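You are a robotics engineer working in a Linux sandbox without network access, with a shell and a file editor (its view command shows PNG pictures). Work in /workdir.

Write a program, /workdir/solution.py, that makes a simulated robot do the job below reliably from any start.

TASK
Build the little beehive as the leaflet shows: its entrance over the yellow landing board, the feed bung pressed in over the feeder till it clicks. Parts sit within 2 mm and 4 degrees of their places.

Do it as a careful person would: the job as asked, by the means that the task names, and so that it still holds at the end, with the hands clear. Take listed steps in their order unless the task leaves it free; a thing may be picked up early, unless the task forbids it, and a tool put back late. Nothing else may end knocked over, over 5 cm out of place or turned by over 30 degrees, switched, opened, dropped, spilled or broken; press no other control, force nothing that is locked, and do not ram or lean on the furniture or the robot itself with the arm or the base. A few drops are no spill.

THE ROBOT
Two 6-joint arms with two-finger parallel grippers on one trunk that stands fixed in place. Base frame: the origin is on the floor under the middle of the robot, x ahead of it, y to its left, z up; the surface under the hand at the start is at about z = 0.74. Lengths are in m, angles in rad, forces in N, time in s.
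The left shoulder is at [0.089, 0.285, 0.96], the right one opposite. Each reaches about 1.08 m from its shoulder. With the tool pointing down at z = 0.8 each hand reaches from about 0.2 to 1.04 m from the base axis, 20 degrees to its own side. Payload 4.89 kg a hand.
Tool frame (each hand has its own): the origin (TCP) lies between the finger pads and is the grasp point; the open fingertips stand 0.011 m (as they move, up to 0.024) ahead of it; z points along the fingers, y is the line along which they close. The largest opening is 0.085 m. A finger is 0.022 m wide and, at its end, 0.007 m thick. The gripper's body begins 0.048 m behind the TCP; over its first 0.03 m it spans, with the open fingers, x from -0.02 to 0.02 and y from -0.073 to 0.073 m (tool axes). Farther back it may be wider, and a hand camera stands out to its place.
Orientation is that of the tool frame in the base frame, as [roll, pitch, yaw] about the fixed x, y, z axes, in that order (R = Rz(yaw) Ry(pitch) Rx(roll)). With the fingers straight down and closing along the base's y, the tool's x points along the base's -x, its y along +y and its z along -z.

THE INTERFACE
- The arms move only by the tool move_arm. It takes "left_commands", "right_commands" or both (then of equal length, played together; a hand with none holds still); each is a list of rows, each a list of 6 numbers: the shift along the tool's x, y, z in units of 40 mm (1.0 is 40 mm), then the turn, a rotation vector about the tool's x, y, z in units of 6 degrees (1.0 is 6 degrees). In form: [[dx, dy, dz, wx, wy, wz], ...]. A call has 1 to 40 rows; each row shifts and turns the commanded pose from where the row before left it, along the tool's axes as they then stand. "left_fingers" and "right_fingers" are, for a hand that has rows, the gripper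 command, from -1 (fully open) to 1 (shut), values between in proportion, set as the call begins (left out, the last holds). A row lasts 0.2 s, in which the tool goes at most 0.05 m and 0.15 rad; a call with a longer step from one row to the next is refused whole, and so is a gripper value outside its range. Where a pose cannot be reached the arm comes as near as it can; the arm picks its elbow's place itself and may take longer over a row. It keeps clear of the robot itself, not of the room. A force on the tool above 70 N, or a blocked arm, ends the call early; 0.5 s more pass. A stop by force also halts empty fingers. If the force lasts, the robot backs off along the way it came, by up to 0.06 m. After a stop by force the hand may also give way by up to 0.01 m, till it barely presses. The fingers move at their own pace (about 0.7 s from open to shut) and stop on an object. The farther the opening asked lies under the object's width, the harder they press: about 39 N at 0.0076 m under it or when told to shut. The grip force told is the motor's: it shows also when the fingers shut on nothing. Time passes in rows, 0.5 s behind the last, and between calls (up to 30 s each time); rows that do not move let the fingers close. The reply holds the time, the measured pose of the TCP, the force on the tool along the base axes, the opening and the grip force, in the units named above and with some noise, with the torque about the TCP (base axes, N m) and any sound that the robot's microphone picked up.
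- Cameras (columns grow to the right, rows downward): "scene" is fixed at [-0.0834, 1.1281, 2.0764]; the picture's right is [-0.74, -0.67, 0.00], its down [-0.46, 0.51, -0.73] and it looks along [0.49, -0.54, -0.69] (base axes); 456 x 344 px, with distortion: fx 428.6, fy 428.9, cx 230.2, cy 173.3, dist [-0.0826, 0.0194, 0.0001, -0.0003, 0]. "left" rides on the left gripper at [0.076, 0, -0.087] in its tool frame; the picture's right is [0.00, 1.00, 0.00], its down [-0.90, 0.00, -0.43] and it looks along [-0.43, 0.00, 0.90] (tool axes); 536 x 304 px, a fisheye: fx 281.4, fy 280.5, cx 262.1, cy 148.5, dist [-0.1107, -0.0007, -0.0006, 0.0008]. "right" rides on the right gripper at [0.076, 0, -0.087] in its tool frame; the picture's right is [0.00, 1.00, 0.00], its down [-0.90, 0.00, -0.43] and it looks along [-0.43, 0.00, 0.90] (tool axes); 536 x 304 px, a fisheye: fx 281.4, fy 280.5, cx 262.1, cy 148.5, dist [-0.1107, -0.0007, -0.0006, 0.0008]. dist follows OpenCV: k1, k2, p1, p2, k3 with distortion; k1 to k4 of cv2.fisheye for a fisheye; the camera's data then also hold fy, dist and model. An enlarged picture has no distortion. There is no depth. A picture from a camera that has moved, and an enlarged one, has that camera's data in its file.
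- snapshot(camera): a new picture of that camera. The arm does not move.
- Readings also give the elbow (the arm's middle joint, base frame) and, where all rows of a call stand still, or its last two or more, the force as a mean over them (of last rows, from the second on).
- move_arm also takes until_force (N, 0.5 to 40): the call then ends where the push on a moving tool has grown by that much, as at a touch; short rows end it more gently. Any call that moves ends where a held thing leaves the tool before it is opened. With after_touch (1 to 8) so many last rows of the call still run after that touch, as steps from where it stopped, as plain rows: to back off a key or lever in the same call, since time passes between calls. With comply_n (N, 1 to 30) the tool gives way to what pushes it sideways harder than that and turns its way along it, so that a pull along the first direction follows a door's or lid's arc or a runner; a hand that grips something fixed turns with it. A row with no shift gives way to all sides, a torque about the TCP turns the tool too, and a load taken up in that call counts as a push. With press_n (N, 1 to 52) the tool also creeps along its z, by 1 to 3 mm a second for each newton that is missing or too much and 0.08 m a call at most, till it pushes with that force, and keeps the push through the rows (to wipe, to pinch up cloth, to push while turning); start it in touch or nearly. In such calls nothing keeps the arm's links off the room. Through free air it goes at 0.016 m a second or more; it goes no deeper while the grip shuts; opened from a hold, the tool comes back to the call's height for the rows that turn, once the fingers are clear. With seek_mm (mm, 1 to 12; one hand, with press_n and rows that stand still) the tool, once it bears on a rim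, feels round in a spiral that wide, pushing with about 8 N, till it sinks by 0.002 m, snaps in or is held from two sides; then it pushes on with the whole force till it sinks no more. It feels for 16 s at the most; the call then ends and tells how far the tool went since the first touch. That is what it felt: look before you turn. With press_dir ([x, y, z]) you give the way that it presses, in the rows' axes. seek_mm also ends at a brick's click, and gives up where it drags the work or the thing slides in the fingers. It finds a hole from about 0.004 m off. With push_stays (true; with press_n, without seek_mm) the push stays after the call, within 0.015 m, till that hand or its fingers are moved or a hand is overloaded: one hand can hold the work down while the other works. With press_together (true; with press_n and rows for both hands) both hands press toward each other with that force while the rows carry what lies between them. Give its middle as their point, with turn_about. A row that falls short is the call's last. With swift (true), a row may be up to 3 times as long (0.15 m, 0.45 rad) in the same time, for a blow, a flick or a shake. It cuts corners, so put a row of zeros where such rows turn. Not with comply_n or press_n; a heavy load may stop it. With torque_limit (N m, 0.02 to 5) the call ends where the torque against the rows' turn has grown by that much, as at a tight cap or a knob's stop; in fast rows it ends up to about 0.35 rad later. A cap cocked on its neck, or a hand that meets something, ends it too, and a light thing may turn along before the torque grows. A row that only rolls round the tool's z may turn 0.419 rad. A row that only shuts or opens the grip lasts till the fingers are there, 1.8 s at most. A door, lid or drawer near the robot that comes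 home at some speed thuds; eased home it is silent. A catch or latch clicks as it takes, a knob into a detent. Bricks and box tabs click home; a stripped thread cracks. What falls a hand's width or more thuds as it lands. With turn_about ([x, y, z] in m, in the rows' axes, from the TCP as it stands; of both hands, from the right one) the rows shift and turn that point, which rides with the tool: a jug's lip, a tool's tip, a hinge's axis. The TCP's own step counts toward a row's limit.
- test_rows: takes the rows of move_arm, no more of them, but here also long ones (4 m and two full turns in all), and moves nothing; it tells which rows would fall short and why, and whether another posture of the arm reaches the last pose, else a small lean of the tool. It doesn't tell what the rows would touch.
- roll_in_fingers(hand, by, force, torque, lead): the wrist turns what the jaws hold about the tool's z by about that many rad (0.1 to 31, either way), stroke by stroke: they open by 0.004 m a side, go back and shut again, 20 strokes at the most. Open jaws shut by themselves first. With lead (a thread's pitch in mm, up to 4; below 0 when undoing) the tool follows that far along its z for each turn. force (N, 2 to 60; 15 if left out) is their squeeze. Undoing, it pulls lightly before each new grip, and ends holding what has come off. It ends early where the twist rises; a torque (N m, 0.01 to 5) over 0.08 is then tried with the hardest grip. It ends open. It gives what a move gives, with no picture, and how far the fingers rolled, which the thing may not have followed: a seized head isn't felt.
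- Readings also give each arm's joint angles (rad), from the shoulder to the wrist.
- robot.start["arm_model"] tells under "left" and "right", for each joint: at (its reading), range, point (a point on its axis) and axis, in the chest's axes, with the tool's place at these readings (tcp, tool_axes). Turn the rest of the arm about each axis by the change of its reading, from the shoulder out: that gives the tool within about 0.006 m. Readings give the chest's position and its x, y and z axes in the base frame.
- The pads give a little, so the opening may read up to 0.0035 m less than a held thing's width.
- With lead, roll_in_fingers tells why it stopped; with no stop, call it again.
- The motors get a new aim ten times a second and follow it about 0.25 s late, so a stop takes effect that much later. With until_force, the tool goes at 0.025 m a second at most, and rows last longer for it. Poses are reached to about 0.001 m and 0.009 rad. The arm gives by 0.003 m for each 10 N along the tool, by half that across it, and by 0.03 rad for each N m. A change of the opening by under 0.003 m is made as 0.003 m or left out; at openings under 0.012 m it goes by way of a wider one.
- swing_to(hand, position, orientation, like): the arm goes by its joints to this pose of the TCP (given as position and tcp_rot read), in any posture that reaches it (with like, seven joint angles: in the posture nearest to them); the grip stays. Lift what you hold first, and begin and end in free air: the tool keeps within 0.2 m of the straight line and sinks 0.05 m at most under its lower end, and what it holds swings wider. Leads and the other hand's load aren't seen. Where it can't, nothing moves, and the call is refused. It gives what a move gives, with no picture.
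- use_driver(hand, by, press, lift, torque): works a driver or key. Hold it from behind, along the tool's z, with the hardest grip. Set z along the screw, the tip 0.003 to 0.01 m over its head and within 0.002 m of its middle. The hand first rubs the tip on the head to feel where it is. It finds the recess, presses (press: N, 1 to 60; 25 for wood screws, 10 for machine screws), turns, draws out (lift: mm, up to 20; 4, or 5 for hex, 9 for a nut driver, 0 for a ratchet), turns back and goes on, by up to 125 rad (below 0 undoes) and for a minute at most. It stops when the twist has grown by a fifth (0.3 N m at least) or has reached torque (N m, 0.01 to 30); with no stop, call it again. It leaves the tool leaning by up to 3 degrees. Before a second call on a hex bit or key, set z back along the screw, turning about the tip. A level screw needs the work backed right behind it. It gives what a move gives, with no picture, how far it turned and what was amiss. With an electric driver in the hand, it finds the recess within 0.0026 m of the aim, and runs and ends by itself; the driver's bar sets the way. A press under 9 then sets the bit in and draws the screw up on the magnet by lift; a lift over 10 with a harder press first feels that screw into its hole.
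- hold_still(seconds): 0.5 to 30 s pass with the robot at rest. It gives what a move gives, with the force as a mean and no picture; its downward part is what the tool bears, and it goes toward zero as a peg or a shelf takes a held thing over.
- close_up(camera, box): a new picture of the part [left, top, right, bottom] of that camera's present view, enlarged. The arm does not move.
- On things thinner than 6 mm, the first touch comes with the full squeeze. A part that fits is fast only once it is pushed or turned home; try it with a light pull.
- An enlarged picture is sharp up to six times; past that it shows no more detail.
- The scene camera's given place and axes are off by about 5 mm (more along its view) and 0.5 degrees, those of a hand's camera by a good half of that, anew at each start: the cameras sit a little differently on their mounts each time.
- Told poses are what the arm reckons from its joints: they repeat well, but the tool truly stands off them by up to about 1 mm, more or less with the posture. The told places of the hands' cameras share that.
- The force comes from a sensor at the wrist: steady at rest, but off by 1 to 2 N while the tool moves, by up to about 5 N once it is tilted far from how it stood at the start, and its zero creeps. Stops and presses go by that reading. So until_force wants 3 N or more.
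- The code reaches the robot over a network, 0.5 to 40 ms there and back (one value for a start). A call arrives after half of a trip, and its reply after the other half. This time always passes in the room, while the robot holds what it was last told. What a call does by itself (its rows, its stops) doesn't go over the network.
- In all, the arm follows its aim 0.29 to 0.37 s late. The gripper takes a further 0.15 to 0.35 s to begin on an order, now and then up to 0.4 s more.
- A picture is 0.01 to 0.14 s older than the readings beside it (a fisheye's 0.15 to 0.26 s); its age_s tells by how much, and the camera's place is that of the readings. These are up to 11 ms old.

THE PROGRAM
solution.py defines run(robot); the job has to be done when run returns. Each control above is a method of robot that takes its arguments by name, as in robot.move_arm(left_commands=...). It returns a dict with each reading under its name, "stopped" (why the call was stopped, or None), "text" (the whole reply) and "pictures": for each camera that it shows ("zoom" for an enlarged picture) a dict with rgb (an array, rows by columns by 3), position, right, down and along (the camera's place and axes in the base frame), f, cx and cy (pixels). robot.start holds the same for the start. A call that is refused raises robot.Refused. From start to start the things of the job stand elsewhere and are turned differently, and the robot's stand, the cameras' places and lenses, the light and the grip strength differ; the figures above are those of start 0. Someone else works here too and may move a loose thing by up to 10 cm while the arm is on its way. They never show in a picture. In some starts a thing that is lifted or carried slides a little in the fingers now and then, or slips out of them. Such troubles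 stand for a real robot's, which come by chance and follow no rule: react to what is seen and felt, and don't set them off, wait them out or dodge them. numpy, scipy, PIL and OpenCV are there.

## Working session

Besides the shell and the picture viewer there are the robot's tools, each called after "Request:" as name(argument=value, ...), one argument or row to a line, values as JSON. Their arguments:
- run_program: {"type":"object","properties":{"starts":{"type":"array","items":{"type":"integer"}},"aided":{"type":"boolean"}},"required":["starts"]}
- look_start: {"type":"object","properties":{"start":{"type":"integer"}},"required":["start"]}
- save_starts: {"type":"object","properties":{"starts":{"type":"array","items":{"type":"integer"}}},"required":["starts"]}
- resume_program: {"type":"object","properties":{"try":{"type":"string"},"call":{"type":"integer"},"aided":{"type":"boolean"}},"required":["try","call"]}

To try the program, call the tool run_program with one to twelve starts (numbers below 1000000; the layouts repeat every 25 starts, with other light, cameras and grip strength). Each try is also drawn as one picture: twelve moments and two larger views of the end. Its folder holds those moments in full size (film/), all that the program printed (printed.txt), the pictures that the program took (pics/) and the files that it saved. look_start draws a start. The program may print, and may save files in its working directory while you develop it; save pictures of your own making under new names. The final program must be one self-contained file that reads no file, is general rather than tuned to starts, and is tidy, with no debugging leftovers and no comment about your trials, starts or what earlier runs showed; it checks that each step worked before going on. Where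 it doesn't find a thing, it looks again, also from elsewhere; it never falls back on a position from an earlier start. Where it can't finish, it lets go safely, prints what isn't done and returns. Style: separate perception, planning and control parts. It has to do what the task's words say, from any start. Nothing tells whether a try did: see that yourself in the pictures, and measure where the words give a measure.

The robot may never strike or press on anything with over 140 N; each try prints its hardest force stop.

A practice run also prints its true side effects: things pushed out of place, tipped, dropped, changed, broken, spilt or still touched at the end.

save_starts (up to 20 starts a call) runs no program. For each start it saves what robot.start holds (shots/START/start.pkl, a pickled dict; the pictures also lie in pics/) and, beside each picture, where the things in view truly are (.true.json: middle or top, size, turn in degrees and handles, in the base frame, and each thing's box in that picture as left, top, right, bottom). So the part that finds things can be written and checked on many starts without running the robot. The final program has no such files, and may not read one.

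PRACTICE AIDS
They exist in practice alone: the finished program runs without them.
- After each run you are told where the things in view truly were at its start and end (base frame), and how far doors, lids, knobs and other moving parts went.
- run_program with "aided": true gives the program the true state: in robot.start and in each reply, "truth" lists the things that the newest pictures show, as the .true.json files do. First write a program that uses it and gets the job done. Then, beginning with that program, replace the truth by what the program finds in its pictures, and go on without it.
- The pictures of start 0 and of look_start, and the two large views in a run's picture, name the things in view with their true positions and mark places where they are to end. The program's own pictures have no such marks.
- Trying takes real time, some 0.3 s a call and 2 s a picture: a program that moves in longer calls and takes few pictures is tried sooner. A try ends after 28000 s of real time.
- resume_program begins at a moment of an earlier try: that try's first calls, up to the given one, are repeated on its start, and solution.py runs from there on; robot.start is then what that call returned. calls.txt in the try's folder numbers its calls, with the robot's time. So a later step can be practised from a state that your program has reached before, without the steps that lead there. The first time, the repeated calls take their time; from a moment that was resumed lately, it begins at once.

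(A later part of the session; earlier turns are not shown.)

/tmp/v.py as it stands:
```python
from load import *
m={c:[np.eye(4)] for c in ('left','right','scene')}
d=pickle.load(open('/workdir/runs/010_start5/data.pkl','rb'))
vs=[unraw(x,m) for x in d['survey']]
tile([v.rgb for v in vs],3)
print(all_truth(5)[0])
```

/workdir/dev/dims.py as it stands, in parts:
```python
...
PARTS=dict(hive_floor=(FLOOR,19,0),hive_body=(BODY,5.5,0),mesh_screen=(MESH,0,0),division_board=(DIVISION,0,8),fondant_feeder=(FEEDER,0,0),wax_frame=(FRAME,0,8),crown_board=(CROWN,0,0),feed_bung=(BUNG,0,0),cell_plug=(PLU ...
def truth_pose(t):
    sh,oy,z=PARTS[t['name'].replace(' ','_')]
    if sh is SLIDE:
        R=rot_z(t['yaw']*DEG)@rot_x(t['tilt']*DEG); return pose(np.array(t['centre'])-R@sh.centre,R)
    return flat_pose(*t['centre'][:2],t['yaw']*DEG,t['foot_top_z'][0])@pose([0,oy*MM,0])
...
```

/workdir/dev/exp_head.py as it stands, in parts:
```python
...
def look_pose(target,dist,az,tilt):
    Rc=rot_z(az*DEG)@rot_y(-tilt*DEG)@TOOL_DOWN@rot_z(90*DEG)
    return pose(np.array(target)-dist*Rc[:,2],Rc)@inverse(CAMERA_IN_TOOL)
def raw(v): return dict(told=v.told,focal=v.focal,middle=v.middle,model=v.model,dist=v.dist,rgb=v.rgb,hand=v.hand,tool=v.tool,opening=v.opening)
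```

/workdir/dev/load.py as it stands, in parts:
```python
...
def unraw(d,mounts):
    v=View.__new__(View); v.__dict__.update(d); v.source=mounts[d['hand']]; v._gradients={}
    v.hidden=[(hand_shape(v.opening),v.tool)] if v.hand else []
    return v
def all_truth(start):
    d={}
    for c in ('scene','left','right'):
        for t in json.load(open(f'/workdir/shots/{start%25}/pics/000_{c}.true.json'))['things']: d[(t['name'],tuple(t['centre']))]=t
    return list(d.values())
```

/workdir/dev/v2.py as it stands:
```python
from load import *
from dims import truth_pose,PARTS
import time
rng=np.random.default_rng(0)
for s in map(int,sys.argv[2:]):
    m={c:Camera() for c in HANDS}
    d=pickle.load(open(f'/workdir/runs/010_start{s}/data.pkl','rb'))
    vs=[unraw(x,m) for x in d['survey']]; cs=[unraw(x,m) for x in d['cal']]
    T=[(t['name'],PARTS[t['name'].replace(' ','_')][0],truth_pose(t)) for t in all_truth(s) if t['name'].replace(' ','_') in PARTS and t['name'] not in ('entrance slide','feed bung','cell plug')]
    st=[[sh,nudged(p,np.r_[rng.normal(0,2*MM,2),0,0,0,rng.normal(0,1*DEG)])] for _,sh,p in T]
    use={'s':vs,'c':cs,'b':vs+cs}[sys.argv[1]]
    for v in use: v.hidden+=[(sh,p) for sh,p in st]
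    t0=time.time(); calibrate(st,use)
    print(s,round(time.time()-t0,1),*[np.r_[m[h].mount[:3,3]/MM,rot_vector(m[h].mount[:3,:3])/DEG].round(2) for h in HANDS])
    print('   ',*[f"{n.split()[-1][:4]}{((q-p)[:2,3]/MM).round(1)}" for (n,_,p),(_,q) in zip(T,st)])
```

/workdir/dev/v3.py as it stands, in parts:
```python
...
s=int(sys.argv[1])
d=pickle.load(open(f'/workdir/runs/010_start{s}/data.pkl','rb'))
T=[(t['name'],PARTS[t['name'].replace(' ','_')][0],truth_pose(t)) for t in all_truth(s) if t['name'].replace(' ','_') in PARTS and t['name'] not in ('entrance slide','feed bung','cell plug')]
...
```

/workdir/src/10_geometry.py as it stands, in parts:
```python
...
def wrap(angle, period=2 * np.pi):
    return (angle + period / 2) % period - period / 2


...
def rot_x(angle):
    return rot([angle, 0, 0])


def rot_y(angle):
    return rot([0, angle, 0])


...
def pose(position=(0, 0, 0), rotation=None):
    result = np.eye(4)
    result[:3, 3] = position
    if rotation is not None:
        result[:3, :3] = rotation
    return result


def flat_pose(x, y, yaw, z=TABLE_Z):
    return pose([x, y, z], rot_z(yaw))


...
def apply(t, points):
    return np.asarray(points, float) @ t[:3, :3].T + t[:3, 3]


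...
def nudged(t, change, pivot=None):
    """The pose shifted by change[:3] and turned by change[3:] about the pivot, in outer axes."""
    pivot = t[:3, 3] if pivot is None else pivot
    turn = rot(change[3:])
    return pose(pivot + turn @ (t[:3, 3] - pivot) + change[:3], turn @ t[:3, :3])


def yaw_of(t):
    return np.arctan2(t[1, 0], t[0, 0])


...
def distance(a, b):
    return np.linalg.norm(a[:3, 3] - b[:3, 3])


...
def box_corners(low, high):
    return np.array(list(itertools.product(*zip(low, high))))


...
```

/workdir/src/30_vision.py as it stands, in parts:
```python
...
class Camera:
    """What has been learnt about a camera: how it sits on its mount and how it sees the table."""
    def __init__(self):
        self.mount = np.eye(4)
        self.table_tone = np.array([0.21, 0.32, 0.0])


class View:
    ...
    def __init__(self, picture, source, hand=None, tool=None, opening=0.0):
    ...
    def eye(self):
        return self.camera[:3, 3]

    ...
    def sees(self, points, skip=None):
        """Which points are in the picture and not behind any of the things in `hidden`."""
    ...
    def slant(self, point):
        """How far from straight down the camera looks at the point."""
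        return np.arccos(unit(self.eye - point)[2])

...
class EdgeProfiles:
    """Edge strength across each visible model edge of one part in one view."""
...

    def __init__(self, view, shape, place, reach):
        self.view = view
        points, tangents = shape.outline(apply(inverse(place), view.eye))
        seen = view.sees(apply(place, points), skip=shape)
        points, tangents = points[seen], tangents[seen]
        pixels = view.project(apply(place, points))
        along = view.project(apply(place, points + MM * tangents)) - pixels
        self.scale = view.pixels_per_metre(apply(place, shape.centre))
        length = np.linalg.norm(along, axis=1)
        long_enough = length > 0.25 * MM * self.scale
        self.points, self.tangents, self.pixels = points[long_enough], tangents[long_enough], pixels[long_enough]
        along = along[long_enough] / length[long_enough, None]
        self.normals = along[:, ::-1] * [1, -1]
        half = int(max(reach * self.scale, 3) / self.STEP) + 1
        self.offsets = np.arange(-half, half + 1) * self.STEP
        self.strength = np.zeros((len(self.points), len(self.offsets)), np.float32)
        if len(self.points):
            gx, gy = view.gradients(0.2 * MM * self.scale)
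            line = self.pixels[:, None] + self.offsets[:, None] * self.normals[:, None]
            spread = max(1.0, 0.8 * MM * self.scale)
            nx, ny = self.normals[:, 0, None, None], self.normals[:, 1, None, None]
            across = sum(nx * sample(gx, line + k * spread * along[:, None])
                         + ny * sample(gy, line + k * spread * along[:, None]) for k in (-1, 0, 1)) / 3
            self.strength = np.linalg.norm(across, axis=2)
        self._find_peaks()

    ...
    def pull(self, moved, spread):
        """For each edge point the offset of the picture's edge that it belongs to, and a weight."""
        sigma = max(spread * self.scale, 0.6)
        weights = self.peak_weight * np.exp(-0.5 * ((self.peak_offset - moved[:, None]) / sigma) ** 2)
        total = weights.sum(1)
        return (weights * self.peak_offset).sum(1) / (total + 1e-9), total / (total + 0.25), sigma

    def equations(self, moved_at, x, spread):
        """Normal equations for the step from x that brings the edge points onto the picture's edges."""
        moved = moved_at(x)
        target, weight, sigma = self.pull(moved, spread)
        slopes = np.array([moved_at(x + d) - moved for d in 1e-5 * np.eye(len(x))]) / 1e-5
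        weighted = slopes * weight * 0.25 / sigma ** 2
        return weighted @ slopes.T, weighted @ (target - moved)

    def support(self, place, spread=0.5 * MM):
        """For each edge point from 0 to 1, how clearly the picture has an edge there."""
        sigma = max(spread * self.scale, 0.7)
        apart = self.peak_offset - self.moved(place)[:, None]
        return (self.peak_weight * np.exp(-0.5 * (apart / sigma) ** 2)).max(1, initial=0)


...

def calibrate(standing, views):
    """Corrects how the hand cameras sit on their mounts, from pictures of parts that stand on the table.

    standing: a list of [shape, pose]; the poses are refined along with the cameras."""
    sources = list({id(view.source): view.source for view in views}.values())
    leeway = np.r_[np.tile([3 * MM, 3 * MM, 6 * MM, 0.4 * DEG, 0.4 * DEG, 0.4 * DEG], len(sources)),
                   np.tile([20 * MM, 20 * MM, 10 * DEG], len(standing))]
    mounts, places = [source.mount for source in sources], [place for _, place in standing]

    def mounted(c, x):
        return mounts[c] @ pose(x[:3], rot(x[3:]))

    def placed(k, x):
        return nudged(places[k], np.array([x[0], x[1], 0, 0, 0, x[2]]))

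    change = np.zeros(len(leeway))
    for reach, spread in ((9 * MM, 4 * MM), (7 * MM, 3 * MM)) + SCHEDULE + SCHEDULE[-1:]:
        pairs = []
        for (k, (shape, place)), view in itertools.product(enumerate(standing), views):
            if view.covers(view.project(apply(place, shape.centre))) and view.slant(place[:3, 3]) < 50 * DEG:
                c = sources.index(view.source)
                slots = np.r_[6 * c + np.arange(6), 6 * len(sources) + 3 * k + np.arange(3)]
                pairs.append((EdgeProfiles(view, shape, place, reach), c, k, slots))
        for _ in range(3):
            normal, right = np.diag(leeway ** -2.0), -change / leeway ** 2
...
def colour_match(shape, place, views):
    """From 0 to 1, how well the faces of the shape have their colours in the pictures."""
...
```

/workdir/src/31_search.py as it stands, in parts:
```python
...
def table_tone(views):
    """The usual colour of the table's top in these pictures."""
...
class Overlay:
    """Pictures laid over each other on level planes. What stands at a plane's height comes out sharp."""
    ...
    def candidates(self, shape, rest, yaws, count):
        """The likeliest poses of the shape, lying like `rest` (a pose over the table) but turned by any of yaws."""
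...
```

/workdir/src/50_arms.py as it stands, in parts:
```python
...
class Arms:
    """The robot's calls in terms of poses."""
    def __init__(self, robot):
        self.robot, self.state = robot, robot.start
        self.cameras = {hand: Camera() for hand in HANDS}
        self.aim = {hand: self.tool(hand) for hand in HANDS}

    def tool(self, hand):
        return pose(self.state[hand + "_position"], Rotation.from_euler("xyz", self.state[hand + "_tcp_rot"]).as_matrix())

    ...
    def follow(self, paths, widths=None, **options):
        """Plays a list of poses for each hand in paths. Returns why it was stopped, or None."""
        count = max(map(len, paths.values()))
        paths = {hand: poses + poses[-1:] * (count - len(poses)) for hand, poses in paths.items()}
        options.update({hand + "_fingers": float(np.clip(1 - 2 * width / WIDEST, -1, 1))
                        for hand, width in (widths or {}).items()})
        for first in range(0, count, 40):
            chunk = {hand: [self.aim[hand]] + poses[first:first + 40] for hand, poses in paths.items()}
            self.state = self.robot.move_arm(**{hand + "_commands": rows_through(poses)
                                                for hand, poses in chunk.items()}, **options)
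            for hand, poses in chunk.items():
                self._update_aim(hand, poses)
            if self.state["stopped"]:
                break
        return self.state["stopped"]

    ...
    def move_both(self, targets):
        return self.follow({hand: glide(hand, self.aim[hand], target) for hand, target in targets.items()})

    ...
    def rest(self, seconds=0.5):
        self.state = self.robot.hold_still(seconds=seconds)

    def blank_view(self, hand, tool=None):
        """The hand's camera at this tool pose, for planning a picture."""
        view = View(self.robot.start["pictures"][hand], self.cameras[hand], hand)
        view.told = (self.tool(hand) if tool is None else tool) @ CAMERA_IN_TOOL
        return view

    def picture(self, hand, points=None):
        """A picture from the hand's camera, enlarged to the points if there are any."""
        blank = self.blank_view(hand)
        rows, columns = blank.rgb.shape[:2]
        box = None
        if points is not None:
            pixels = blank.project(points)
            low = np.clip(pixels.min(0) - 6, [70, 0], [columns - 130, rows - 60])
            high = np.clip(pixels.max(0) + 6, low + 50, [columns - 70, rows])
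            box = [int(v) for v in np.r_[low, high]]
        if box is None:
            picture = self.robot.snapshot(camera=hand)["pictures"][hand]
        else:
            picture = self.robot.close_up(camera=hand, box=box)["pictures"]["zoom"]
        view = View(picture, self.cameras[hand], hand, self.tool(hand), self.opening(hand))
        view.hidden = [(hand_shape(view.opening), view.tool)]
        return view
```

View /tmp/a.png

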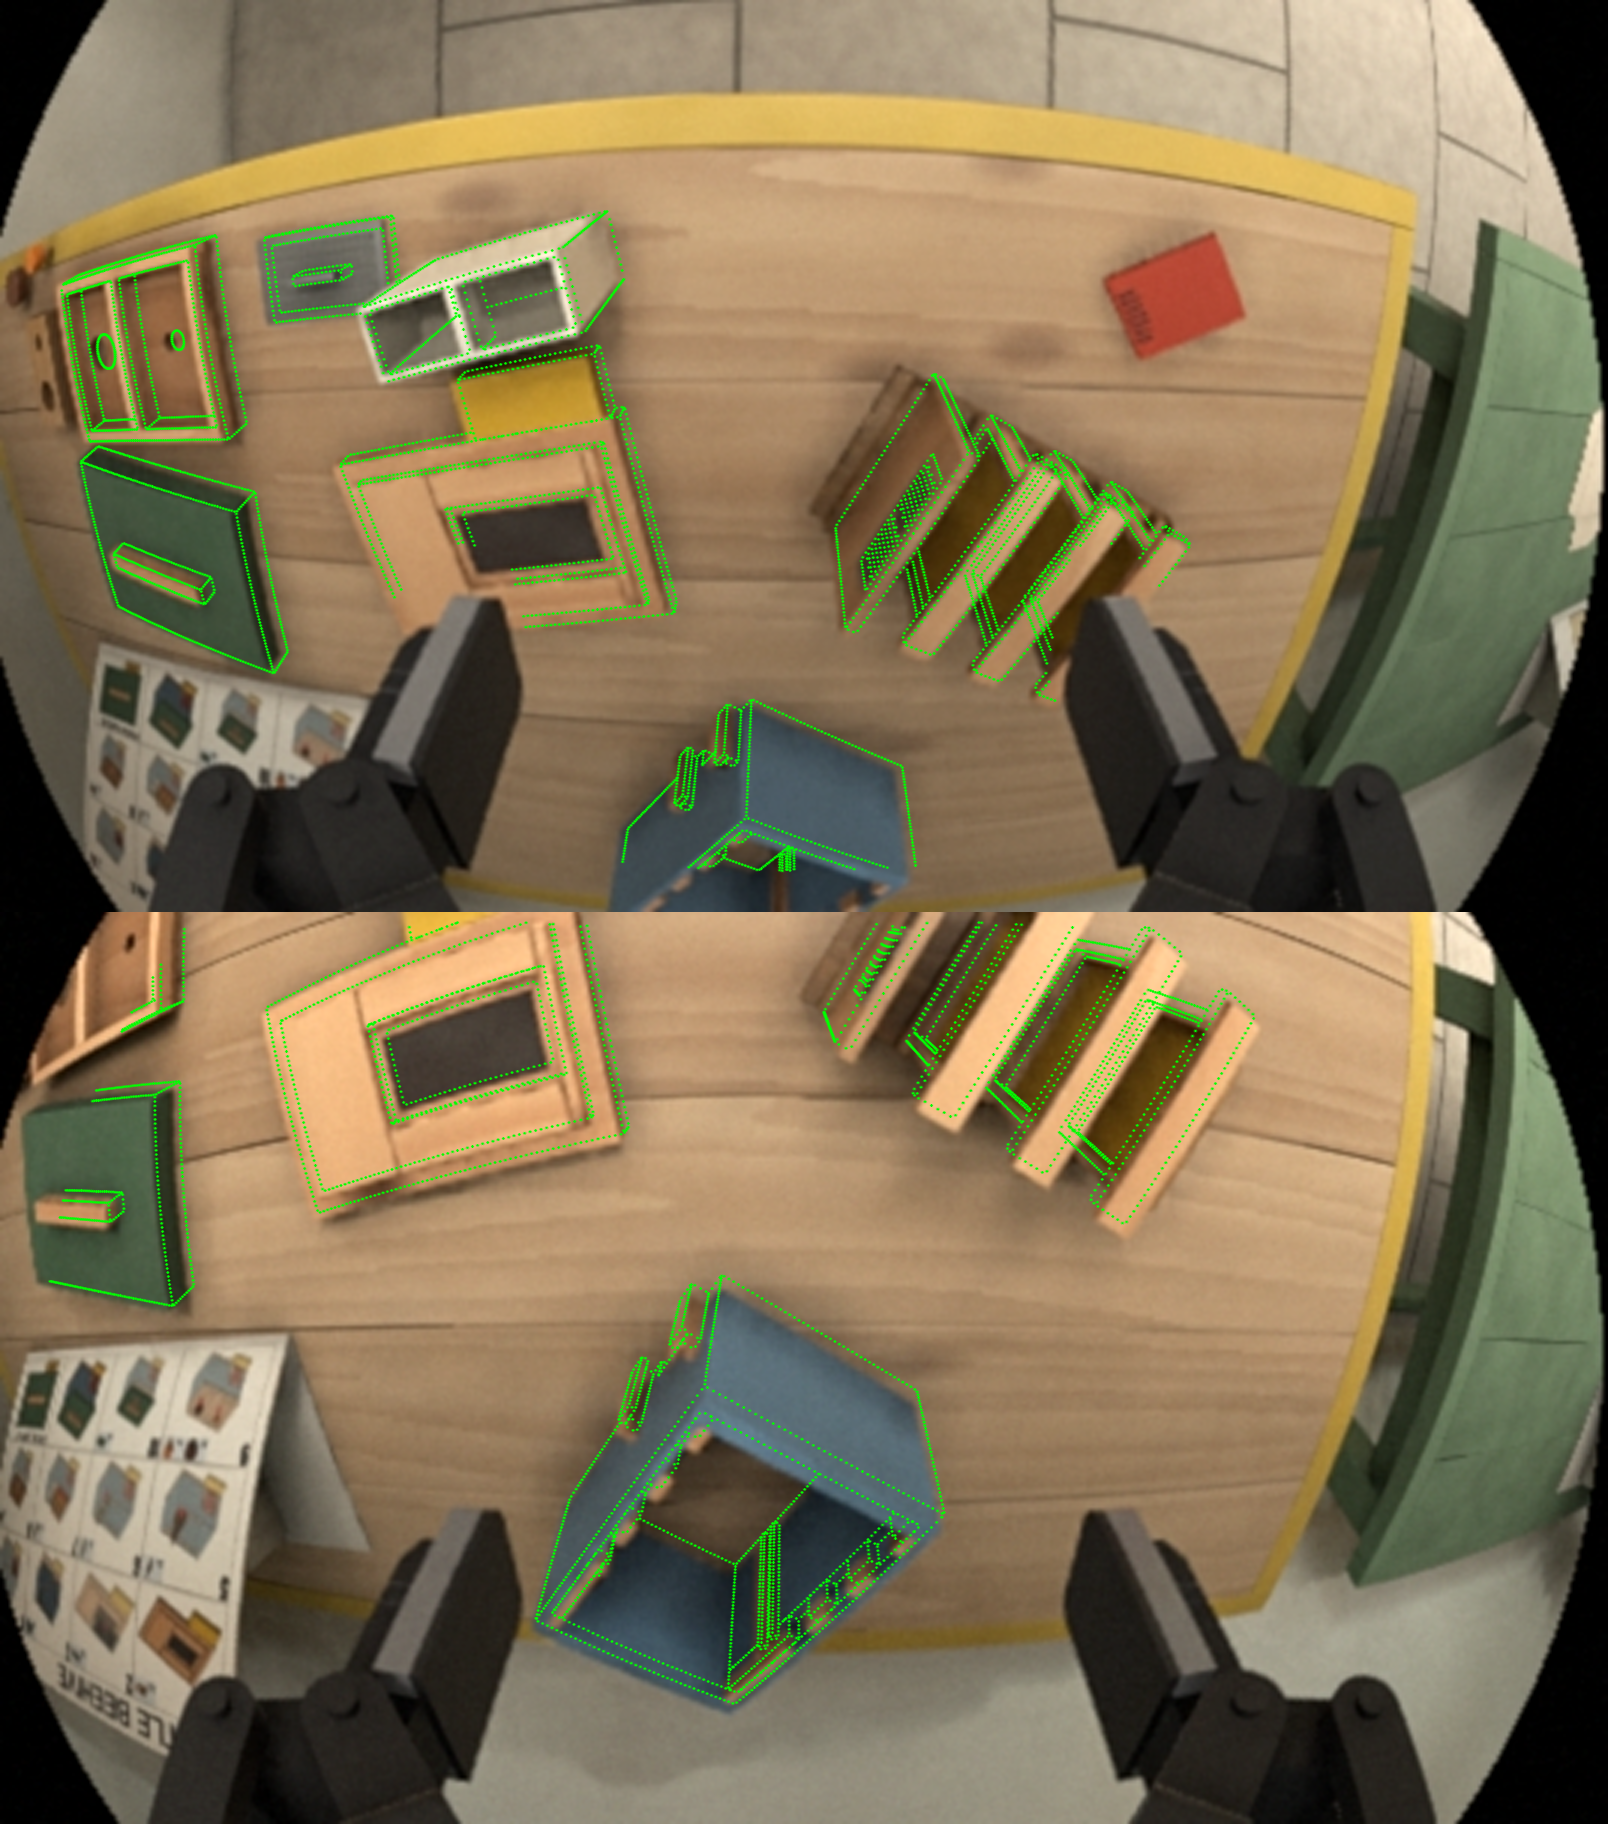

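```bash
cd /workdir; python3 - <<'E'
s=open('src/50_arms.py').read()
s=s.replace('''        self.aim = {hand: self.tool(hand) for hand in HANDS}
''','''        self.aim = {hand: self.tool(hand) for hand in HANDS}
        self.settled = True
''')
s=s.replace('''            for hand, poses in chunk.items():
                self._update_aim''','''            self.settled = False
            for hand, poses in chunk.items():
                self._update_aim''')
s=s.replace('''        self.state = self.robot.hold_still(seconds=seconds)
''','''        self.state = self.robot.hold_still(seconds=seconds)
        self.settled = True
''')
s=s.replace('''        blank = self.blank_view(hand)
''','''        if not self.settled:
            self.rest()
        blank = self.blank_view(hand)
''')
open('src/50_arms.py','w').write(s)
E
cat dev/exp_head.py > solution.py; cat >> solution.py <<'E'
def run(robot):
    a=Arms(robot); out={'survey':[],'cal':[],'turn':[]}
    for (x,tilt,z),yl,yr in (((0.65,0,1.08),0.45,-0.15),((0.65,0,1.08),0.15,-0.45),((0.86,6,1.07),0.16,-0.45),((0.86,6,1.07),0.45,-0.16)):
        R=rot_y(-tilt*DEG)@TOOL_DOWN
        a.move_both({'left':pose([x,yl,z],R),'right':pose([x,yr,z],R)})
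        for h in HANDS: out['survey'].append(raw(a.picture(h)))
    for az in (90,-90):
        t={h:look_pose([0.76,SIDE[h]*0.25,0.78],0.30,az,15) for h in HANDS}
        a.move_both(t)
        for h in HANDS:
            out['turn'].append(raw(a.picture(h)))
            out['cal'].append(raw(a.picture(h,np.array([0.76,SIDE[h]*0.25,0.78])+box_corners([-.12,-.12,0],[.12,.12,0]))))
    pickle.dump(out,open('data.pkl','wb'))
E
```

```text
(no output)
```

Request:
run_program(
  starts=[15,5,17,19],
  aided=true,
)

```text
start 15: the program ran to its end; ended at 27 s after 28 calls; force stops 0; side effects: none; picture: runs/011_start15/film.png
truly, at the start (base frame, m): hive floor middle [0.899, -0.038, 0.75], turned 57.0 degrees; mesh screen middle [0.697, -0.14, 0.749], turned -114.0 degrees; hive body middle [1.003, 0.231, 0.795], turned -2.0 degrees; entrance slide middle [0.792, 0.365, 0.759], turned -32.0 degrees; division board middle [0.795, 0.172, 0.796], turned -74.0 degrees; wax frame middle [0.758, 0.305, 0.788], turned -74.0 degrees; wax frame middle [0.77, 0.261, 0.788], turned -74.0 degrees; wax frame middle [0.783, 0.216, 0.788], turned -74.0 degrees; fondant feeder middle [0.681, 0.063, 0.788], turned 1.0 degrees; crown board middle [0.723, -0.322, 0.755], turned -86.0 degrees; cell plug middle [0.713, -0.536, 0.757], turned 132.0 degrees; hive roof middle [0.907, -0.353, 0.764], turned -94.0 degrees; feed bung middle [0.656, -0.473, 0.753], turned -83.0 degrees; frame rack middle [0.771, 0.257, 0.751], turned -74.0 degrees; bung block middle [0.745, -0.475, 0.752], turned -90.0 degrees
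truly, at the end (base frame, m): hive floor middle [0.899, -0.038, 0.75], turned 57.0 degrees; mesh screen middle [0.697, -0.14, 0.749], turned -114.0 degrees; hive body middle [1.003, 0.231, 0.795], turned -2.0 degrees; entrance slide middle [0.792, 0.365, 0.759], turned -32.0 degrees; division board middle [0.795, 0.172, 0.796], turned -74.0 degrees; wax frame middle [0.758, 0.305, 0.788], turned -74.0 degrees; wax frame middle [0.77, 0.261, 0.788], turned -74.0 degrees; wax frame middle [0.783, 0.216, 0.788], turned -74.0 degrees; fondant feeder middle [0.681, 0.063, 0.788], turned 1.0 degrees; crown board middle [0.723, -0.322, 0.755], turned -86.0 degrees; cell plug middle [0.713, -0.536, 0.757], turned 132.0 degrees; hive roof middle [0.907, -0.353, 0.764], turned -94.0 degrees; feed bung middle [0.656, -0.473, 0.753], turned -83.0 degrees; frame rack middle [0.771, 0.257, 0.751], turned -74.0 degrees; bung block middle [0.745, -0.475, 0.752], turned -90.0 degrees; beehive leaflet middle [1.141, -0.401, 0.873], turned -94.0 degrees

start 5: the program ran to its end; ended at 29 s after 28 calls; force stops 0; side effects: none; picture: runs/011_start5/film.png
truly, at the start (base frame, m): hive floor middle [0.858, -0.071, 0.75], turned 117.0 degrees; mesh screen middle [0.67, -0.135, 0.749], turned -95.0 degrees; hive body middle [0.914, 0.177, 0.795], turned -160.0 degrees; entrance slide middle [0.975, 0.337, 0.745], turned -137.0 degrees; division board middle [0.722, 0.194, 0.796], turned -87.0 degrees; wax frame middle [0.714, 0.331, 0.788], turned -87.0 degrees; wax frame middle [0.717, 0.285, 0.788], turned -87.0 degrees; wax frame middle [0.719, 0.239, 0.788], turned -87.0 degrees; fondant feeder middle [0.666, 0.098, 0.788], turned 52.0 degrees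; crown board middle [0.69, -0.315, 0.755], turned -90.0 degrees; cell plug middle [0.715, -0.579, 0.757], turned 120.0 degrees; hive roof middle [0.897, -0.351, 0.764], turned -67.0 degrees; feed bung middle [0.61, -0.447, 0.753], turned -160.0 degrees; frame rack middle [0.717, 0.281, 0.751], turned -87.0 degrees
truly, at the end (base frame, m): hive floor middle [0.858, -0.071, 0.75], turned 117.0 degrees; mesh screen middle [0.67, -0.135, 0.749], turned -95.0 degrees; hive body middle [0.914, 0.177, 0.795], turned -160.0 degrees; entrance slide middle [0.975, 0.337, 0.745], turned -137.0 degrees; division board middle [0.722, 0.194, 0.796], turned -87.0 degrees; wax frame middle [0.714, 0.331, 0.788], turned -87.0 degrees; wax frame middle [0.717, 0.285, 0.788], turned -87.0 degrees; wax frame middle [0.719, 0.239, 0.788], turned -87.0 degrees; fondant feeder middle [0.666, 0.098, 0.788], turned 52.0 degrees; crown board middle [0.69, -0.315, 0.755], turned -90.0 degrees; cell plug middle [0.715, -0.579, 0.757], turned 120.0 degrees; hive roof middle [0.897, -0.351, 0.764], turned -67.0 degrees; feed bung middle [0.61, -0.447, 0.753], turned -160.0 degrees; frame rack middle [0.717, 0.281, 0.751], turned -87.0 degrees; bung block middle [0.695, -0.475, 0.752], turned -90.0 degrees; beehive leaflet middle [1.141, -0.342, 0.873], turned -88.0 degrees

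start 17: the program ran to its end; ended at 26 s after 28 calls; force stops 0; side effects: none; picture: runs/011_start17/film.png
truly, at the start (base frame, m): hive floor middle [0.815, -0.029, 0.75], turned -81.0 degrees; mesh screen middle [0.66, -0.122, 0.749], turned 90.0 degrees; hive body middle [1.085, 0.122, 0.795], turned -34.0 degrees; entrance slide middle [0.675, 0.372, 0.745], turned -147.0 degrees; division board middle [0.779, 0.206, 0.796], turned -118.0 degrees; wax frame middle [0.843, 0.329, 0.788], turned -118.0 degrees; wax frame middle [0.822, 0.288, 0.788], turned -118.0 degrees; wax frame middle [0.8, 0.247, 0.788], turned -118.0 degrees; fondant feeder middle [0.669, 0.01, 0.788], turned -169.0 degrees; crown board middle [0.69, -0.315, 0.755], turned -90.0 degrees; cell plug middle [0.593, -0.456, 0.757], turned 155.0 degrees; hive roof middle [0.869, -0.349, 0.764], turned -100.0 degrees; feed bung middle [0.611, -0.521, 0.753], turned -71.0 degrees; bung block middle [0.695, -0.475, 0.752], turned -90.0 degrees; frame rack middle [0.82, 0.284, 0.751], turned -118.0 degrees
truly, at the end (base frame, m): hive floor middle [0.815, -0.029, 0.75], turned -81.0 degrees; mesh screen middle [0.66, -0.122, 0.749], turned 90.0 degrees; hive body middle [1.085, 0.122, 0.795], turned -34.0 degrees; entrance slide middle [0.675, 0.372, 0.745], turned -147.0 degrees; division board middle [0.779, 0.206, 0.796], turned -118.0 degrees; wax frame middle [0.843, 0.329, 0.788], turned -118.0 degrees; wax frame middle [0.822, 0.288, 0.788], turned -118.0 degrees; wax frame middle [0.8, 0.247, 0.788], turned -118.0 degrees; fondant feeder middle [0.669, 0.01, 0.788], turned -169.0 degrees; crown board middle [0.69, -0.315, 0.755], turned -90.0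 degrees; cell plug middle [0.593, -0.456, 0.757], turned 155.0 degrees; hive roof middle [0.869, -0.349, 0.764], turned -100.0 degrees; feed bung middle [0.611, -0.521, 0.753], turned -71.0 degrees; frame rack middle [0.82, 0.284, 0.751], turned -118.0 degrees; bung block middle [0.695, -0.475, 0.752], turned -90.0 degrees; beehive leaflet middle [1.097, -0.368, 0.873], turned -88.0 degrees

start 19: the program ran to its end; ended at 28 s after 28 calls; force stops 0; side effects: none; picture: runs/011_start19/film.png
truly, at the start (base frame, m): hive floor middle [0.907, -0.028, 0.75], turned 146.0 degrees; mesh screen middle [0.715, -0.122, 0.749], turned -98.0 degrees; hive body middle [1.104, 0.187, 0.795], turned 179.0 degrees; entrance slide middle [0.875, 0.399, 0.745], turned 180.0 degrees; division board middle [0.735, 0.132, 0.796], turned -90.0 degrees; wax frame middle [0.735, 0.27, 0.788], turned -90.0 degrees; wax frame middle [0.735, 0.224, 0.788], turned -90.0 degrees; wax frame middle [0.735, 0.178, 0.788], turned -90.0 degrees; fondant feeder middle [0.695, 0.011, 0.788], turned -161.0 degrees; crown board middle [0.723, -0.297, 0.755], turned 85.0 degrees; cell plug middle [0.701, -0.515, 0.757], turned 45.0 degrees; hive roof middle [0.937, -0.296, 0.764], turned 9.0 degrees; feed bung middle [0.723, -0.566, 0.753], turned 2.0 degrees; frame rack middle [0.735, 0.22, 0.751], turned -90.0 degrees; bung block middle [0.745, -0.475, 0.752], turned -90.0 degrees
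truly, at the end (base frame, m): hive floor middle [0.907, -0.028, 0.75], turned 146.0 degrees; mesh screen middle [0.715, -0.122, 0.749], turned -98.0 degrees; hive body middle [1.104, 0.187, 0.795], turned 179.0 degrees; entrance slide middle [0.875, 0.399, 0.745], turned 180.0 degrees; division board middle [0.735, 0.132, 0.796], turned -90.0 degrees; wax frame middle [0.735, 0.27, 0.788], turned -90.0 degrees; wax frame middle [0.735, 0.224, 0.788], turned -90.0 degrees; wax frame middle [0.735, 0.178, 0.788], turned -90.0 degrees; fondant feeder middle [0.695, 0.011, 0.788], turned -161.0 degrees; crown board middle [0.723, -0.297, 0.755], turned 85.0 degrees; cell plug middle [0.701, -0.515, 0.757], turned 45.0 degrees; hive roof middle [0.937, -0.296, 0.764], turned 9.0 degrees; frame rack middle [0.735, 0.22, 0.751], turned -90.0 degrees; bung block middle [0.745, -0.475, 0.752], turned -90.0 degrees
```

```bash
cd /workdir/dev; sed -i 's/010_start/011_start/' v.py v2.py v3.py; sed -i "s/use={'s':vs,'c':cs,'b':vs+cs}\[sys.argv\[1\]\]/ts=[unraw(x,m) for x in d['turn']]; use={'t':vs+ts,'c':vs+cs,'b':vs+cs+ts}[sys.argv[1]]/" v2.py; python3 v2.py t 15 5 17 19; python3 v2.py c 15 5 17 19; python3 v3.py 17
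```

```text
15 4.3 [ 1.09 -2.37  3.51  0.12 -0.08 -0.02] [ 1.5   0.94  2.   -0.32 -0.   -0.31]
    floo[-1.1 -0.1] scre[-0.7  0. ] body[ 0.1 -0.1] boar[-0.2 -0.2] fram[-0.9 -0.3] fram[-0.3 -0.7] fram[-0.6  0. ] feed[-0.4 -0.7] boar[-0.9 -0.5] roof[-0.9 -0.1]
5 4.0 [ 0.21  2.02 -0.65 -0.02  0.19 -0.16] [ 0.76  0.43 -0.95  0.26 -0.06  0.04]
    floo[ 1.6 -0.4] scre[ 1.4 -0.3] body[0.9 0.1] boar[ 0.5 -0.4] fram[0.9 0.2] fram[0.2 0.3] fram[0.8 0.3] feed[ 1.5 -0. ] boar[ 1.9 -0.8] roof[ 2.2 -0.8]
17 3.9 [-0.76 -3.72  3.34 -0.26  0.02 -0.27] [-0.62 -5.09 -2.15 -0.02  0.25 -0.04]
    floo[ 0.5 -0.3] scre[ 0.8 -0.1] body[ 1.1 -0.8] boar[0.7 0.1] fram[ 0.6 -0.7] fram[ 0.3 -0.2] fram[1. 0.] feed[ 0.6 -0.2] boar[ 1.3 -0.7] roof[ 1.3 -0.6]
19 3.7 [ 0.24  0.18 -2.71 -0.31 -0.03 -0.09] [ 0.59 -0.74 -3.53 -0.2   0.03 -0.32]
    floo[-0.5 -2. ] scre[-0.1 -1. ] body[ 0.7 -0.7] boar[-0.4 -0.6] fram[-0.3 -0.3] fram[-0.6 -0.8] fram[-0.6 -1.1] feed[-0.6 -1.8] boar[-0.2 -2.1] roof[-0.4 -2.4]
15 3.9 [ 0.39 -3.07  3.3   0.1  -0.03 -0.06] [ 0.36 -0.47  2.15 -0.47  0.11 -0.3 ]
    floo[-1.5 -0.5] scre[-0.7 -0.5] body[-0.6 -0.5] boar[-0.1 -0.3] fram[-1.3 -0.4] fram[-0.5 -0.7] fram[-0.6  0. ] feed[-1.1 -1.1] boar[-1.  -0.6] roof[-1.1 -0.2]
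5 3.6 [-0.07  1.34 -0.33 -0.07  0.18 -0.19] [-0.66 -0.33 -0.88  0.23  0.05  0.09]
    floo[ 1.1 -0.8] scre[ 1.  -0.7] body[ 0.7 -0.3] boar[ 0.7 -0.6] fram[0.5 0.2] fram[0.2 0.3] fram[0.8 0.3] feed[ 1.2 -0.5] boar[ 1.7 -0.8] roof[ 1.5 -1.3]
17 4.3 [-1.46 -4.34  3.23 -0.31  0.08 -0.27] [-2.04 -6.19 -1.56 -0.13  0.38  0.  ]
    floo[ 0.3 -0.7] scre[ 0.6 -0.6] body[ 0.9 -1.1] boar[0.5 0.1] fram[ 0.4 -0.7] fram[ 0.  -0.1] fram[ 0.7 -0. ] feed[ 0.4 -0.7] boar[ 1.1 -0.7] roof[ 1.4 -0.8]
19 3.4 [-0.09 -0.45 -2.87 -0.33 -0.03 -0.18] [-0.93 -1.94 -2.81 -0.31  0.17 -0.29]
    floo[-0.8 -2.5] scre[-0.3 -1.7] body[ 0.4 -1.2] boar[-0.2 -0.8] fram[-0.4 -0.4] fram[-0.5 -0.5] fram[-0.5 -0.8] feed[-0.7 -2.3] boar[-0.3 -2.3] roof[-1.  -2.7]
0 left boar[-1.5  2.6] 0.48/0.46 fram[-0.9  2.3] 0.77/0.76 fram[-0.8  0.8] 0.70/0.68 fram[-0.7  1.7] 0.65/0.62 feed[-3.2  1.7] 0.59/0.57
1 right floo[-2.1  4.5] 0.58/0.46 scre[-1.3  5.8] 0.76/0.69 boar[ 3.6 11.9] 0.56/0.56 fram[-4.1  6.7] 0.72/0.66 feed[-2.2  5.5] 0.67/0.45 boar[-1.3  6.3] 0.63/0.49 roof[-0.4  5.8] 0.56/0.48
2 left floo[-0.9  0.8] 0.57/0.46 scre[-1.9  1.4] 0.62/0.52 boar[1.5 3.6] 0.46/0.41 fram[1.2 2.9] 0.41/0.39 fram[0.6 2.1] 0.35/0.31 fram[0.7 4.5] 0.47/0.42 feed[-0.3  1.1] 0.59/0.50 boar[-1.5  0.6] 0.68/0.57
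3 right floo[-4.6  5. ] 0.57/0.48 scre[-0.4  6.8] 0.66/0.64 feed[-1.  7.] 0.61/0.55 boar[-3.1  5.9] 0.65/0.50 roof[-1.9  6.6] 0.55/0.51
4 left floo[-1.   0.5] 0.67/0.53 body[-1.   2.9] 0.52/0.35 boar[2.2 2.2] 0.60/0.59 fram[2.1 2.1] 0.49/0.41 fram[3.3 2.1] 0.46/0.45 fram[2.8 2.8] 0.68/0.65
5 right floo[-2.3  6.3] 0.60/0.45 roof[-2.5  5.7] 0.60/0.54
6 left floo[-1.6 -1.6] 0.65/0.54 body[-1.5  2.3] 0.53/0.43 boar[ 4.4 -2. ] 0.45/0.45 fram[-1.1  0.8] 0.61/0.58 fram[-1.4  0.6] 0.56/0.56 fram[-1.  -4.4] 0.55/0.53
7 right floo[-1.5  6.2] 0.59/0.46 body[-2.9  6.2] 0.57/0.51 boar[-0.2  7.4] 0.61/0.55 fram[-1.5  7.1] 0.50/0.46 fram[-10.2   1.6] 0.58/0.55 roof[-1.8  5.5] 0.68/0.57
8 left boar[-0.7  2.7] 0.62/0.62 fram[  9.3 -11.7] 0.44/0.42 fram[-0.3  3. ] 0.60/0.54 fram[-0.3  2.7] 0.64/0.61
9 right scre[7.7 5.7] 0.61/0.61 boar[-1.7  5.7] 0.65/0.54 roof[-1.3  4.3] 0.77/0.68
10 left boar[2. 4.] 0.53/0.48 fram[3.3 2.7] 0.68/0.66 fram[1.7 3.3] 0.76/0.71 fram[4. 4.] 0.55/0.53
11 right scre[1. 6.] 0.77/0.72 boar[1.  6.7] 0.61/0.48 roof[1.  6.7] 0.73/0.66
```

```bash
cd /workdir; python3 - <<'E'
s=open('src/30_vision.py').read()
a=s.index('    def support(self, place'); b=s.index('def calibrate(')
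s=s[:a]+'''    def closeness(self, spread):
        """For each edge point and offset, from 0 to 1, how clearly the picture has an edge near there."""
        sigma = max(spread * self.scale, 0.7) / self.STEP
        padded = np.pad(self.peak_weight, ((0, 0), (1, 1)))
        result = padded.copy()
        for k in range(1, min(int(2.5 * sigma) + 1, padded.shape[1])):
            faded = padded * np.exp(-0.5 * (k / sigma) ** 2)
            result[:, k:] = np.maximum(result[:, k:], faded[:, :-k])
            result[:, :-k] = np.maximum(result[:, :-k], faded[:, k:])
        return result

    def look_up(self, table, moved):
        columns = np.clip(np.round((moved - self.offsets[0]) / self.STEP).astype(int), 0, len(self.offsets) - 1)
        return table[np.arange(len(table)), columns]


SCHEDULE = ((3 * MM, 1.0 * MM), (2 * MM, 0.5 * MM))


def leeway_of(shifts, turns):
    """How far a pose may be off: three shifts in mm and three turns in degrees."""
    return np.r_[np.multiply(shifts, MM), np.multiply(turns, DEG)]


STANDING = leeway_of((9, 9, 0.15), (0.05, 0.05, 6))
STANDING_NEAR = leeway_of((3, 3, 0.15), (0.05, 0.05, 2))


def slopes_of(moved_at, x):
    moved = moved_at(x)
    return moved, np.array([moved_at(x + d) - moved for d in 1e-5 * np.eye(len(x))]) / 1e-5


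def likeliest_change(profiles, placed, leeway):
    """Tries many changes within the leeway, then ever nearer to the best, with the edges' motion taken as linear."""
    random = np.random.default_rng(0)
    motions = [slopes_of(lambda x: edges.moved(placed(x)), np.zeros(6)) for edges in profiles]
    tries = np.vstack([np.zeros(6), random.uniform(-1, 1, (3000, 6))])
    for spread, scatter in ((1.2 * MM, 0.12), (0.8 * MM, 0.05), (0.5 * MM, 0.0)):
        score = sum(edges.look_up(edges.closeness(spread), moved + (tries * leeway) @ slopes).sum(1)
                    for edges, (moved, slopes) in zip(profiles, motions))
        best = tries[np.argsort(-score * (1 - 0.01 * (tries ** 2).sum(1)))[:25]]
        tries = np.vstack([best, np.repeat(best, 40, axis=0) + scatter * random.normal(size=(1000, 6))])
    return best[0] * leeway


def edge_quality(shape, place, views):
    """From about 0 for chance to 1, how well the shape's edges lie on those of the pictures."""
    here, chance = [], []
    for edges in (EdgeProfiles(view, shape, place, 5 * MM) for view in views):
        table = edges.closeness(0.5 * MM)
        here.extend(edges.look_up(table, np.zeros(len(table))))
        chance.extend(table.mean(1))
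    return (np.mean(here) - np.mean(chance)) / (1 - np.mean(chance)) if len(here) > 12 else 0.0


def fit_pose(shape, start, views, leeway, pivot=None, axes=np.eye(3)):
    """The pose within the leeway of start at which the shape's edges lie on those of the pictures.

    The leeway counts along the axes and about the pivot."""
    pivot = apply(start, shape.centre) if pivot is None else pivot

    def placed(x):
        return nudged(start, np.r_[axes @ x[:3], axes @ x[3:]], pivot)

    reach = min(np.linalg.norm(leeway[:3]) + shape.radius * leeway[3:].max(), 25 * MM)
    change = likeliest_change([EdgeProfiles(view, shape, start, reach, most=350) for view in views], placed, leeway)
    for reach, spread in SCHEDULE:
        profiles = [EdgeProfiles(view, shape, placed(change), reach) for view in views]
        for _ in range(5):
            normal, right = np.diag(leeway ** -2.0), -change / leeway ** 2
            for edges in profiles:
                matrix, vector = edges.equations(lambda x: edges.moved(placed(x)), change, spread)
                normal, right = normal + matrix, right + vector
            change = change + 1.3 * np.linalg.solve(normal, right)
    return placed(change)


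'''+s[b:]
s=s.replace('''        moved = moved_at(x)
        target, weight, sigma = self.pull(moved, spread)
        slopes = np.array([moved_at(x + d) - moved for d in 1e-5 * np.eye(len(x))]) / 1e-5
''','''        moved, slopes = slopes_of(moved_at, x)
        target, weight, sigma = self.pull(moved, spread)
''')
s=s.replace('''    def __init__(self, view, shape, place, reach):''','''    def __init__(self, view, shape, place, reach, most=1500):''')
s=s.replace('''        points, tangents = points[seen], tangents[seen]
        pixels = view''','''        seen = np.flatnonzero(seen)[::seen.sum() // most + 1]
        points, tangents = points[seen], tangents[seen]
        pixels = view''')
s=s.replace("((9 * MM, 4 * MM), (7 * MM, 3 * MM)) + SCHEDULE + SCHEDULE[-1:]","((9 * MM, 4 * MM), (7 * MM, 3 * MM), (5 * MM, 2 * MM)) + SCHEDULE + SCHEDULE[-1:]")
open('src/30_vision.py','w').write(s)
E
cd dev; cat > v.py <<'E'
from load import *
from dims import truth_pose,PARTS
import time
K={'hive floor':(FLOOR,np.eye(4),360),'hive body':(BODY,np.eye(4),360),'mesh screen':(MESH,np.eye(4),180),'fondant feeder':(FEEDER,np.eye(4),180),
'wax frame':(FRAME,pose([0,0,.008]),180),'division board':(DIVISION,pose([0,0,.008]),180),'crown board':(CROWN,np.eye(4),360),'hive roof':(ROOF,np.eye(4),180),
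'feed bung':(BUNG,np.eye(4),1),'cell plug':(PLUG,np.eye(4),1),'entrance slide':(SLIDE,pose([0,0.037,0.003],rot_x(73*DEG)),360),'bung block':(BLOCK,np.eye(4),360)}
for s in map(int,sys.argv[1:]):
    m={c:Camera() for c in HANDS}
    d=pickle.load(open(f'/workdir/runs/011_start{s}/data.pkl','rb'))
    vs=[unraw(x,m) for x in d['survey']+d['turn']]
    for h in HANDS: m[h].table_tone=table_tone([v for v in vs if v.hand==h])
    tr=all_truth(s)
    st=[[PARTS[t['name'].replace(' ','_')][0],truth_pose(t)] for t in tr if t['name'] in ('hive floor','crown board','hive roof','fondant feeder','mesh screen','wax frame')]
    calibrate(st,vs)
    t0=time.time(); O=Overlay(vs,(0.55,-0.68),(1.2,0.68)); 
    print('start',s)
    for n,(sh,rest,per) in K.items():
        c=O.candidates(sh,rest,np.arange(0,per,5)*DEG,7 if n=='wax frame' else 4)
        Ts=[truth_pose(t) if n!='bung block' else flat_pose(*t['centre'][:2],t['yaw']*DEG) for t in tr if t['name']==n]
        out=[]
        for sc,T in c:
            best=sorted([v for v in vs if v.sees(apply(T,sh.corners)).mean()>0.6],key=lambda v:v.slant(T[:3,3]))[:3]
            if not best: out.append('-'); continue
            T=fit_pose(sh,T,best,STANDING); e=min(Ts,key=lambda q:distance(q,T)) if Ts else T
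            out.append(f"{sc:.2f}|{edge_quality(sh,T,best):.2f}|{colour_match(sh,T,best):.2f}({distance(e,T)/MM:.0f},{wrap(yaw_of(T)-yaw_of(e),per*DEG)/DEG:.0f})")
        print('  ',n.split()[-1][:5],*out,round(time.time()-t0))
E
python3 v.py 15 19
```

```text
start 15
   floor 0.32|0.53|0.66(1,-0) 0.18|0.30|0.58(15,-0) 0.16|0.33|0.61(11,-0) 0.14|0.25|0.45(59,180) 3
   body 0.19|0.50|0.43(0,0) 0.14|0.23|0.22(35,0) 0.09|0.18|0.19(53,-180) 0.08|0.27|0.43(12,-180) 9
   scree 0.43|0.60|0.68(1,-0) 0.20|0.32|0.51(25,-0) 0.19|0.33|0.56(21,-1) 0.17|0.09|0.41(20,16) 11
   feede 0.26|0.43|0.39(1,-0) 0.15|0.13|0.75(570,89) 0.15|0.16|0.35(6,3) 0.15|0.14|0.40(3,-2) 12
   frame 0.35|0.37|0.39(1,-0) 0.29|0.19|0.36(13,-0) 0.26|0.47|0.40(1,-0) 0.25|0.26|0.38(18,-0) 0.24|0.51|0.37(1,-0) 0.23|0.30|0.38(11,-0) 0.19|0.21|0.34(19,-0) 14
   board 0.26|0.29|0.29(599,-12) 0.24|0.27|0.34(603,-12) 0.21|0.21|0.38(234,41) 0.21|0.26|0.32(606,-12) 15
   board 0.22|0.59|0.38(1,0) 0.15|0.14|0.49(344,-37) 0.13|0.38|0.35(9,-0) 0.12|0.29|0.31(12,-180) 16
   roof 0.23|0.52|0.48(1,-0) 0.14|0.34|0.44(15,0) 0.13|0.34|0.40(14,-0) 0.10|0.27|0.40(14,0) 17
   bung 0.22|0.41|0.22(1,-0) 0.03|0.13|0.09(19,0) 0.03|0.15|0.19(167,-0) 0.03|0.13|0.15(131,0) 18
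   plug 0.23|0.45|0.25(1,-0) 0.01|0.19|0.02(310,-0) 0.01|0.14|0.05(21,0) 0.01|0.20|0.01(349,0) 19
   slide 0.09|0.07|0.41(83,158) 0.08|0.16|0.43(39,86) 0.08|0.21|0.17(437,-9) 0.08|0.21|0.17(472,-174) 22
   block 0.15|0.16|0.42(440,-123) 0.15|0.17|0.45(117,-87) 0.14|0.27|0.45(111,94) 0.14|0.15|0.46(459,-123) 23
start 19
   floor 0.35|0.45|0.78(2,-0) 0.23|0.26|0.65(20,0) 0.19|0.27|0.70(14,0) 0.17|0.21|0.77(4,2) 3
   body 0.15|0.42|0.64(1,-1) 0.12|0.12|0.33(38,179) 0.09|0.14|0.33(39,-1) 0.08|0.13|0.24(62,180) 7
   scree 0.42|0.45|0.74(1,-0) 0.24|0.35|0.70(7,-0) 0.23|0.31|0.53(33,-0) 0.15|0.17|0.38(28,4) 8
   feede 0.34|0.33|0.68(2,-0) 0.18|0.18|0.63(6,-1) 0.17|0.06|0.91(528,-19) 0.17|0.11|0.82(620,75) 9
   frame 0.36|0.32|0.57(0,-0) 0.31|0.41|0.46(1,0) 0.30|0.25|0.56(5,-0) 0.27|0.30|0.45(6,0) 0.26|0.41|0.42(1,-0) 0.24|0.21|0.53(11,0) 0.23|0.15|0.45(31,-0) 11
   board 0.28|0.04|0.19(458,85) 0.27|0.07|0.18(439,84) 0.26|0.15|0.44(536,-3) 0.26|0.21|0.74(416,86) 11
   board 0.29|0.54|0.42(2,0) 0.19|0.13|0.60(306,-118) 0.17|0.31|0.40(10,-179) 0.16|0.15|0.59(306,62) 13
   roof 0.44|0.52|0.83(3,-0) 0.32|0.29|0.80(7,-0) 0.29|0.25|0.72(26,-0) 0.25|0.22|0.67(33,-0) 14
   bung 0.39|0.60|0.37(2,0) 0.03|0.11|0.20(199,-0) 0.03|0.10|0.25(243,-0) 0.03|0.13|0.13(22,0) 15
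   plug 0.34|0.55|0.37(2,0) 0.01|0.11|0.21(12,0) 0.01|0.22|0.12(19,0) 0.00|0.25|0.10(49,-0) 15
   slide 0.35|0.41|0.68(3,-1) 0.17|0.17|0.58(60,174) 0.16|0.24|0.55(13,-1) 0.10|0.11|0.55(10,-1) 18
   block 0.25|0.57|0.36(2,-0) 0.19|0.15|0.61(448,146) 0.17|0.23|0.42(221,86) 0.16|0.13|0.50(397,-35) 19
```

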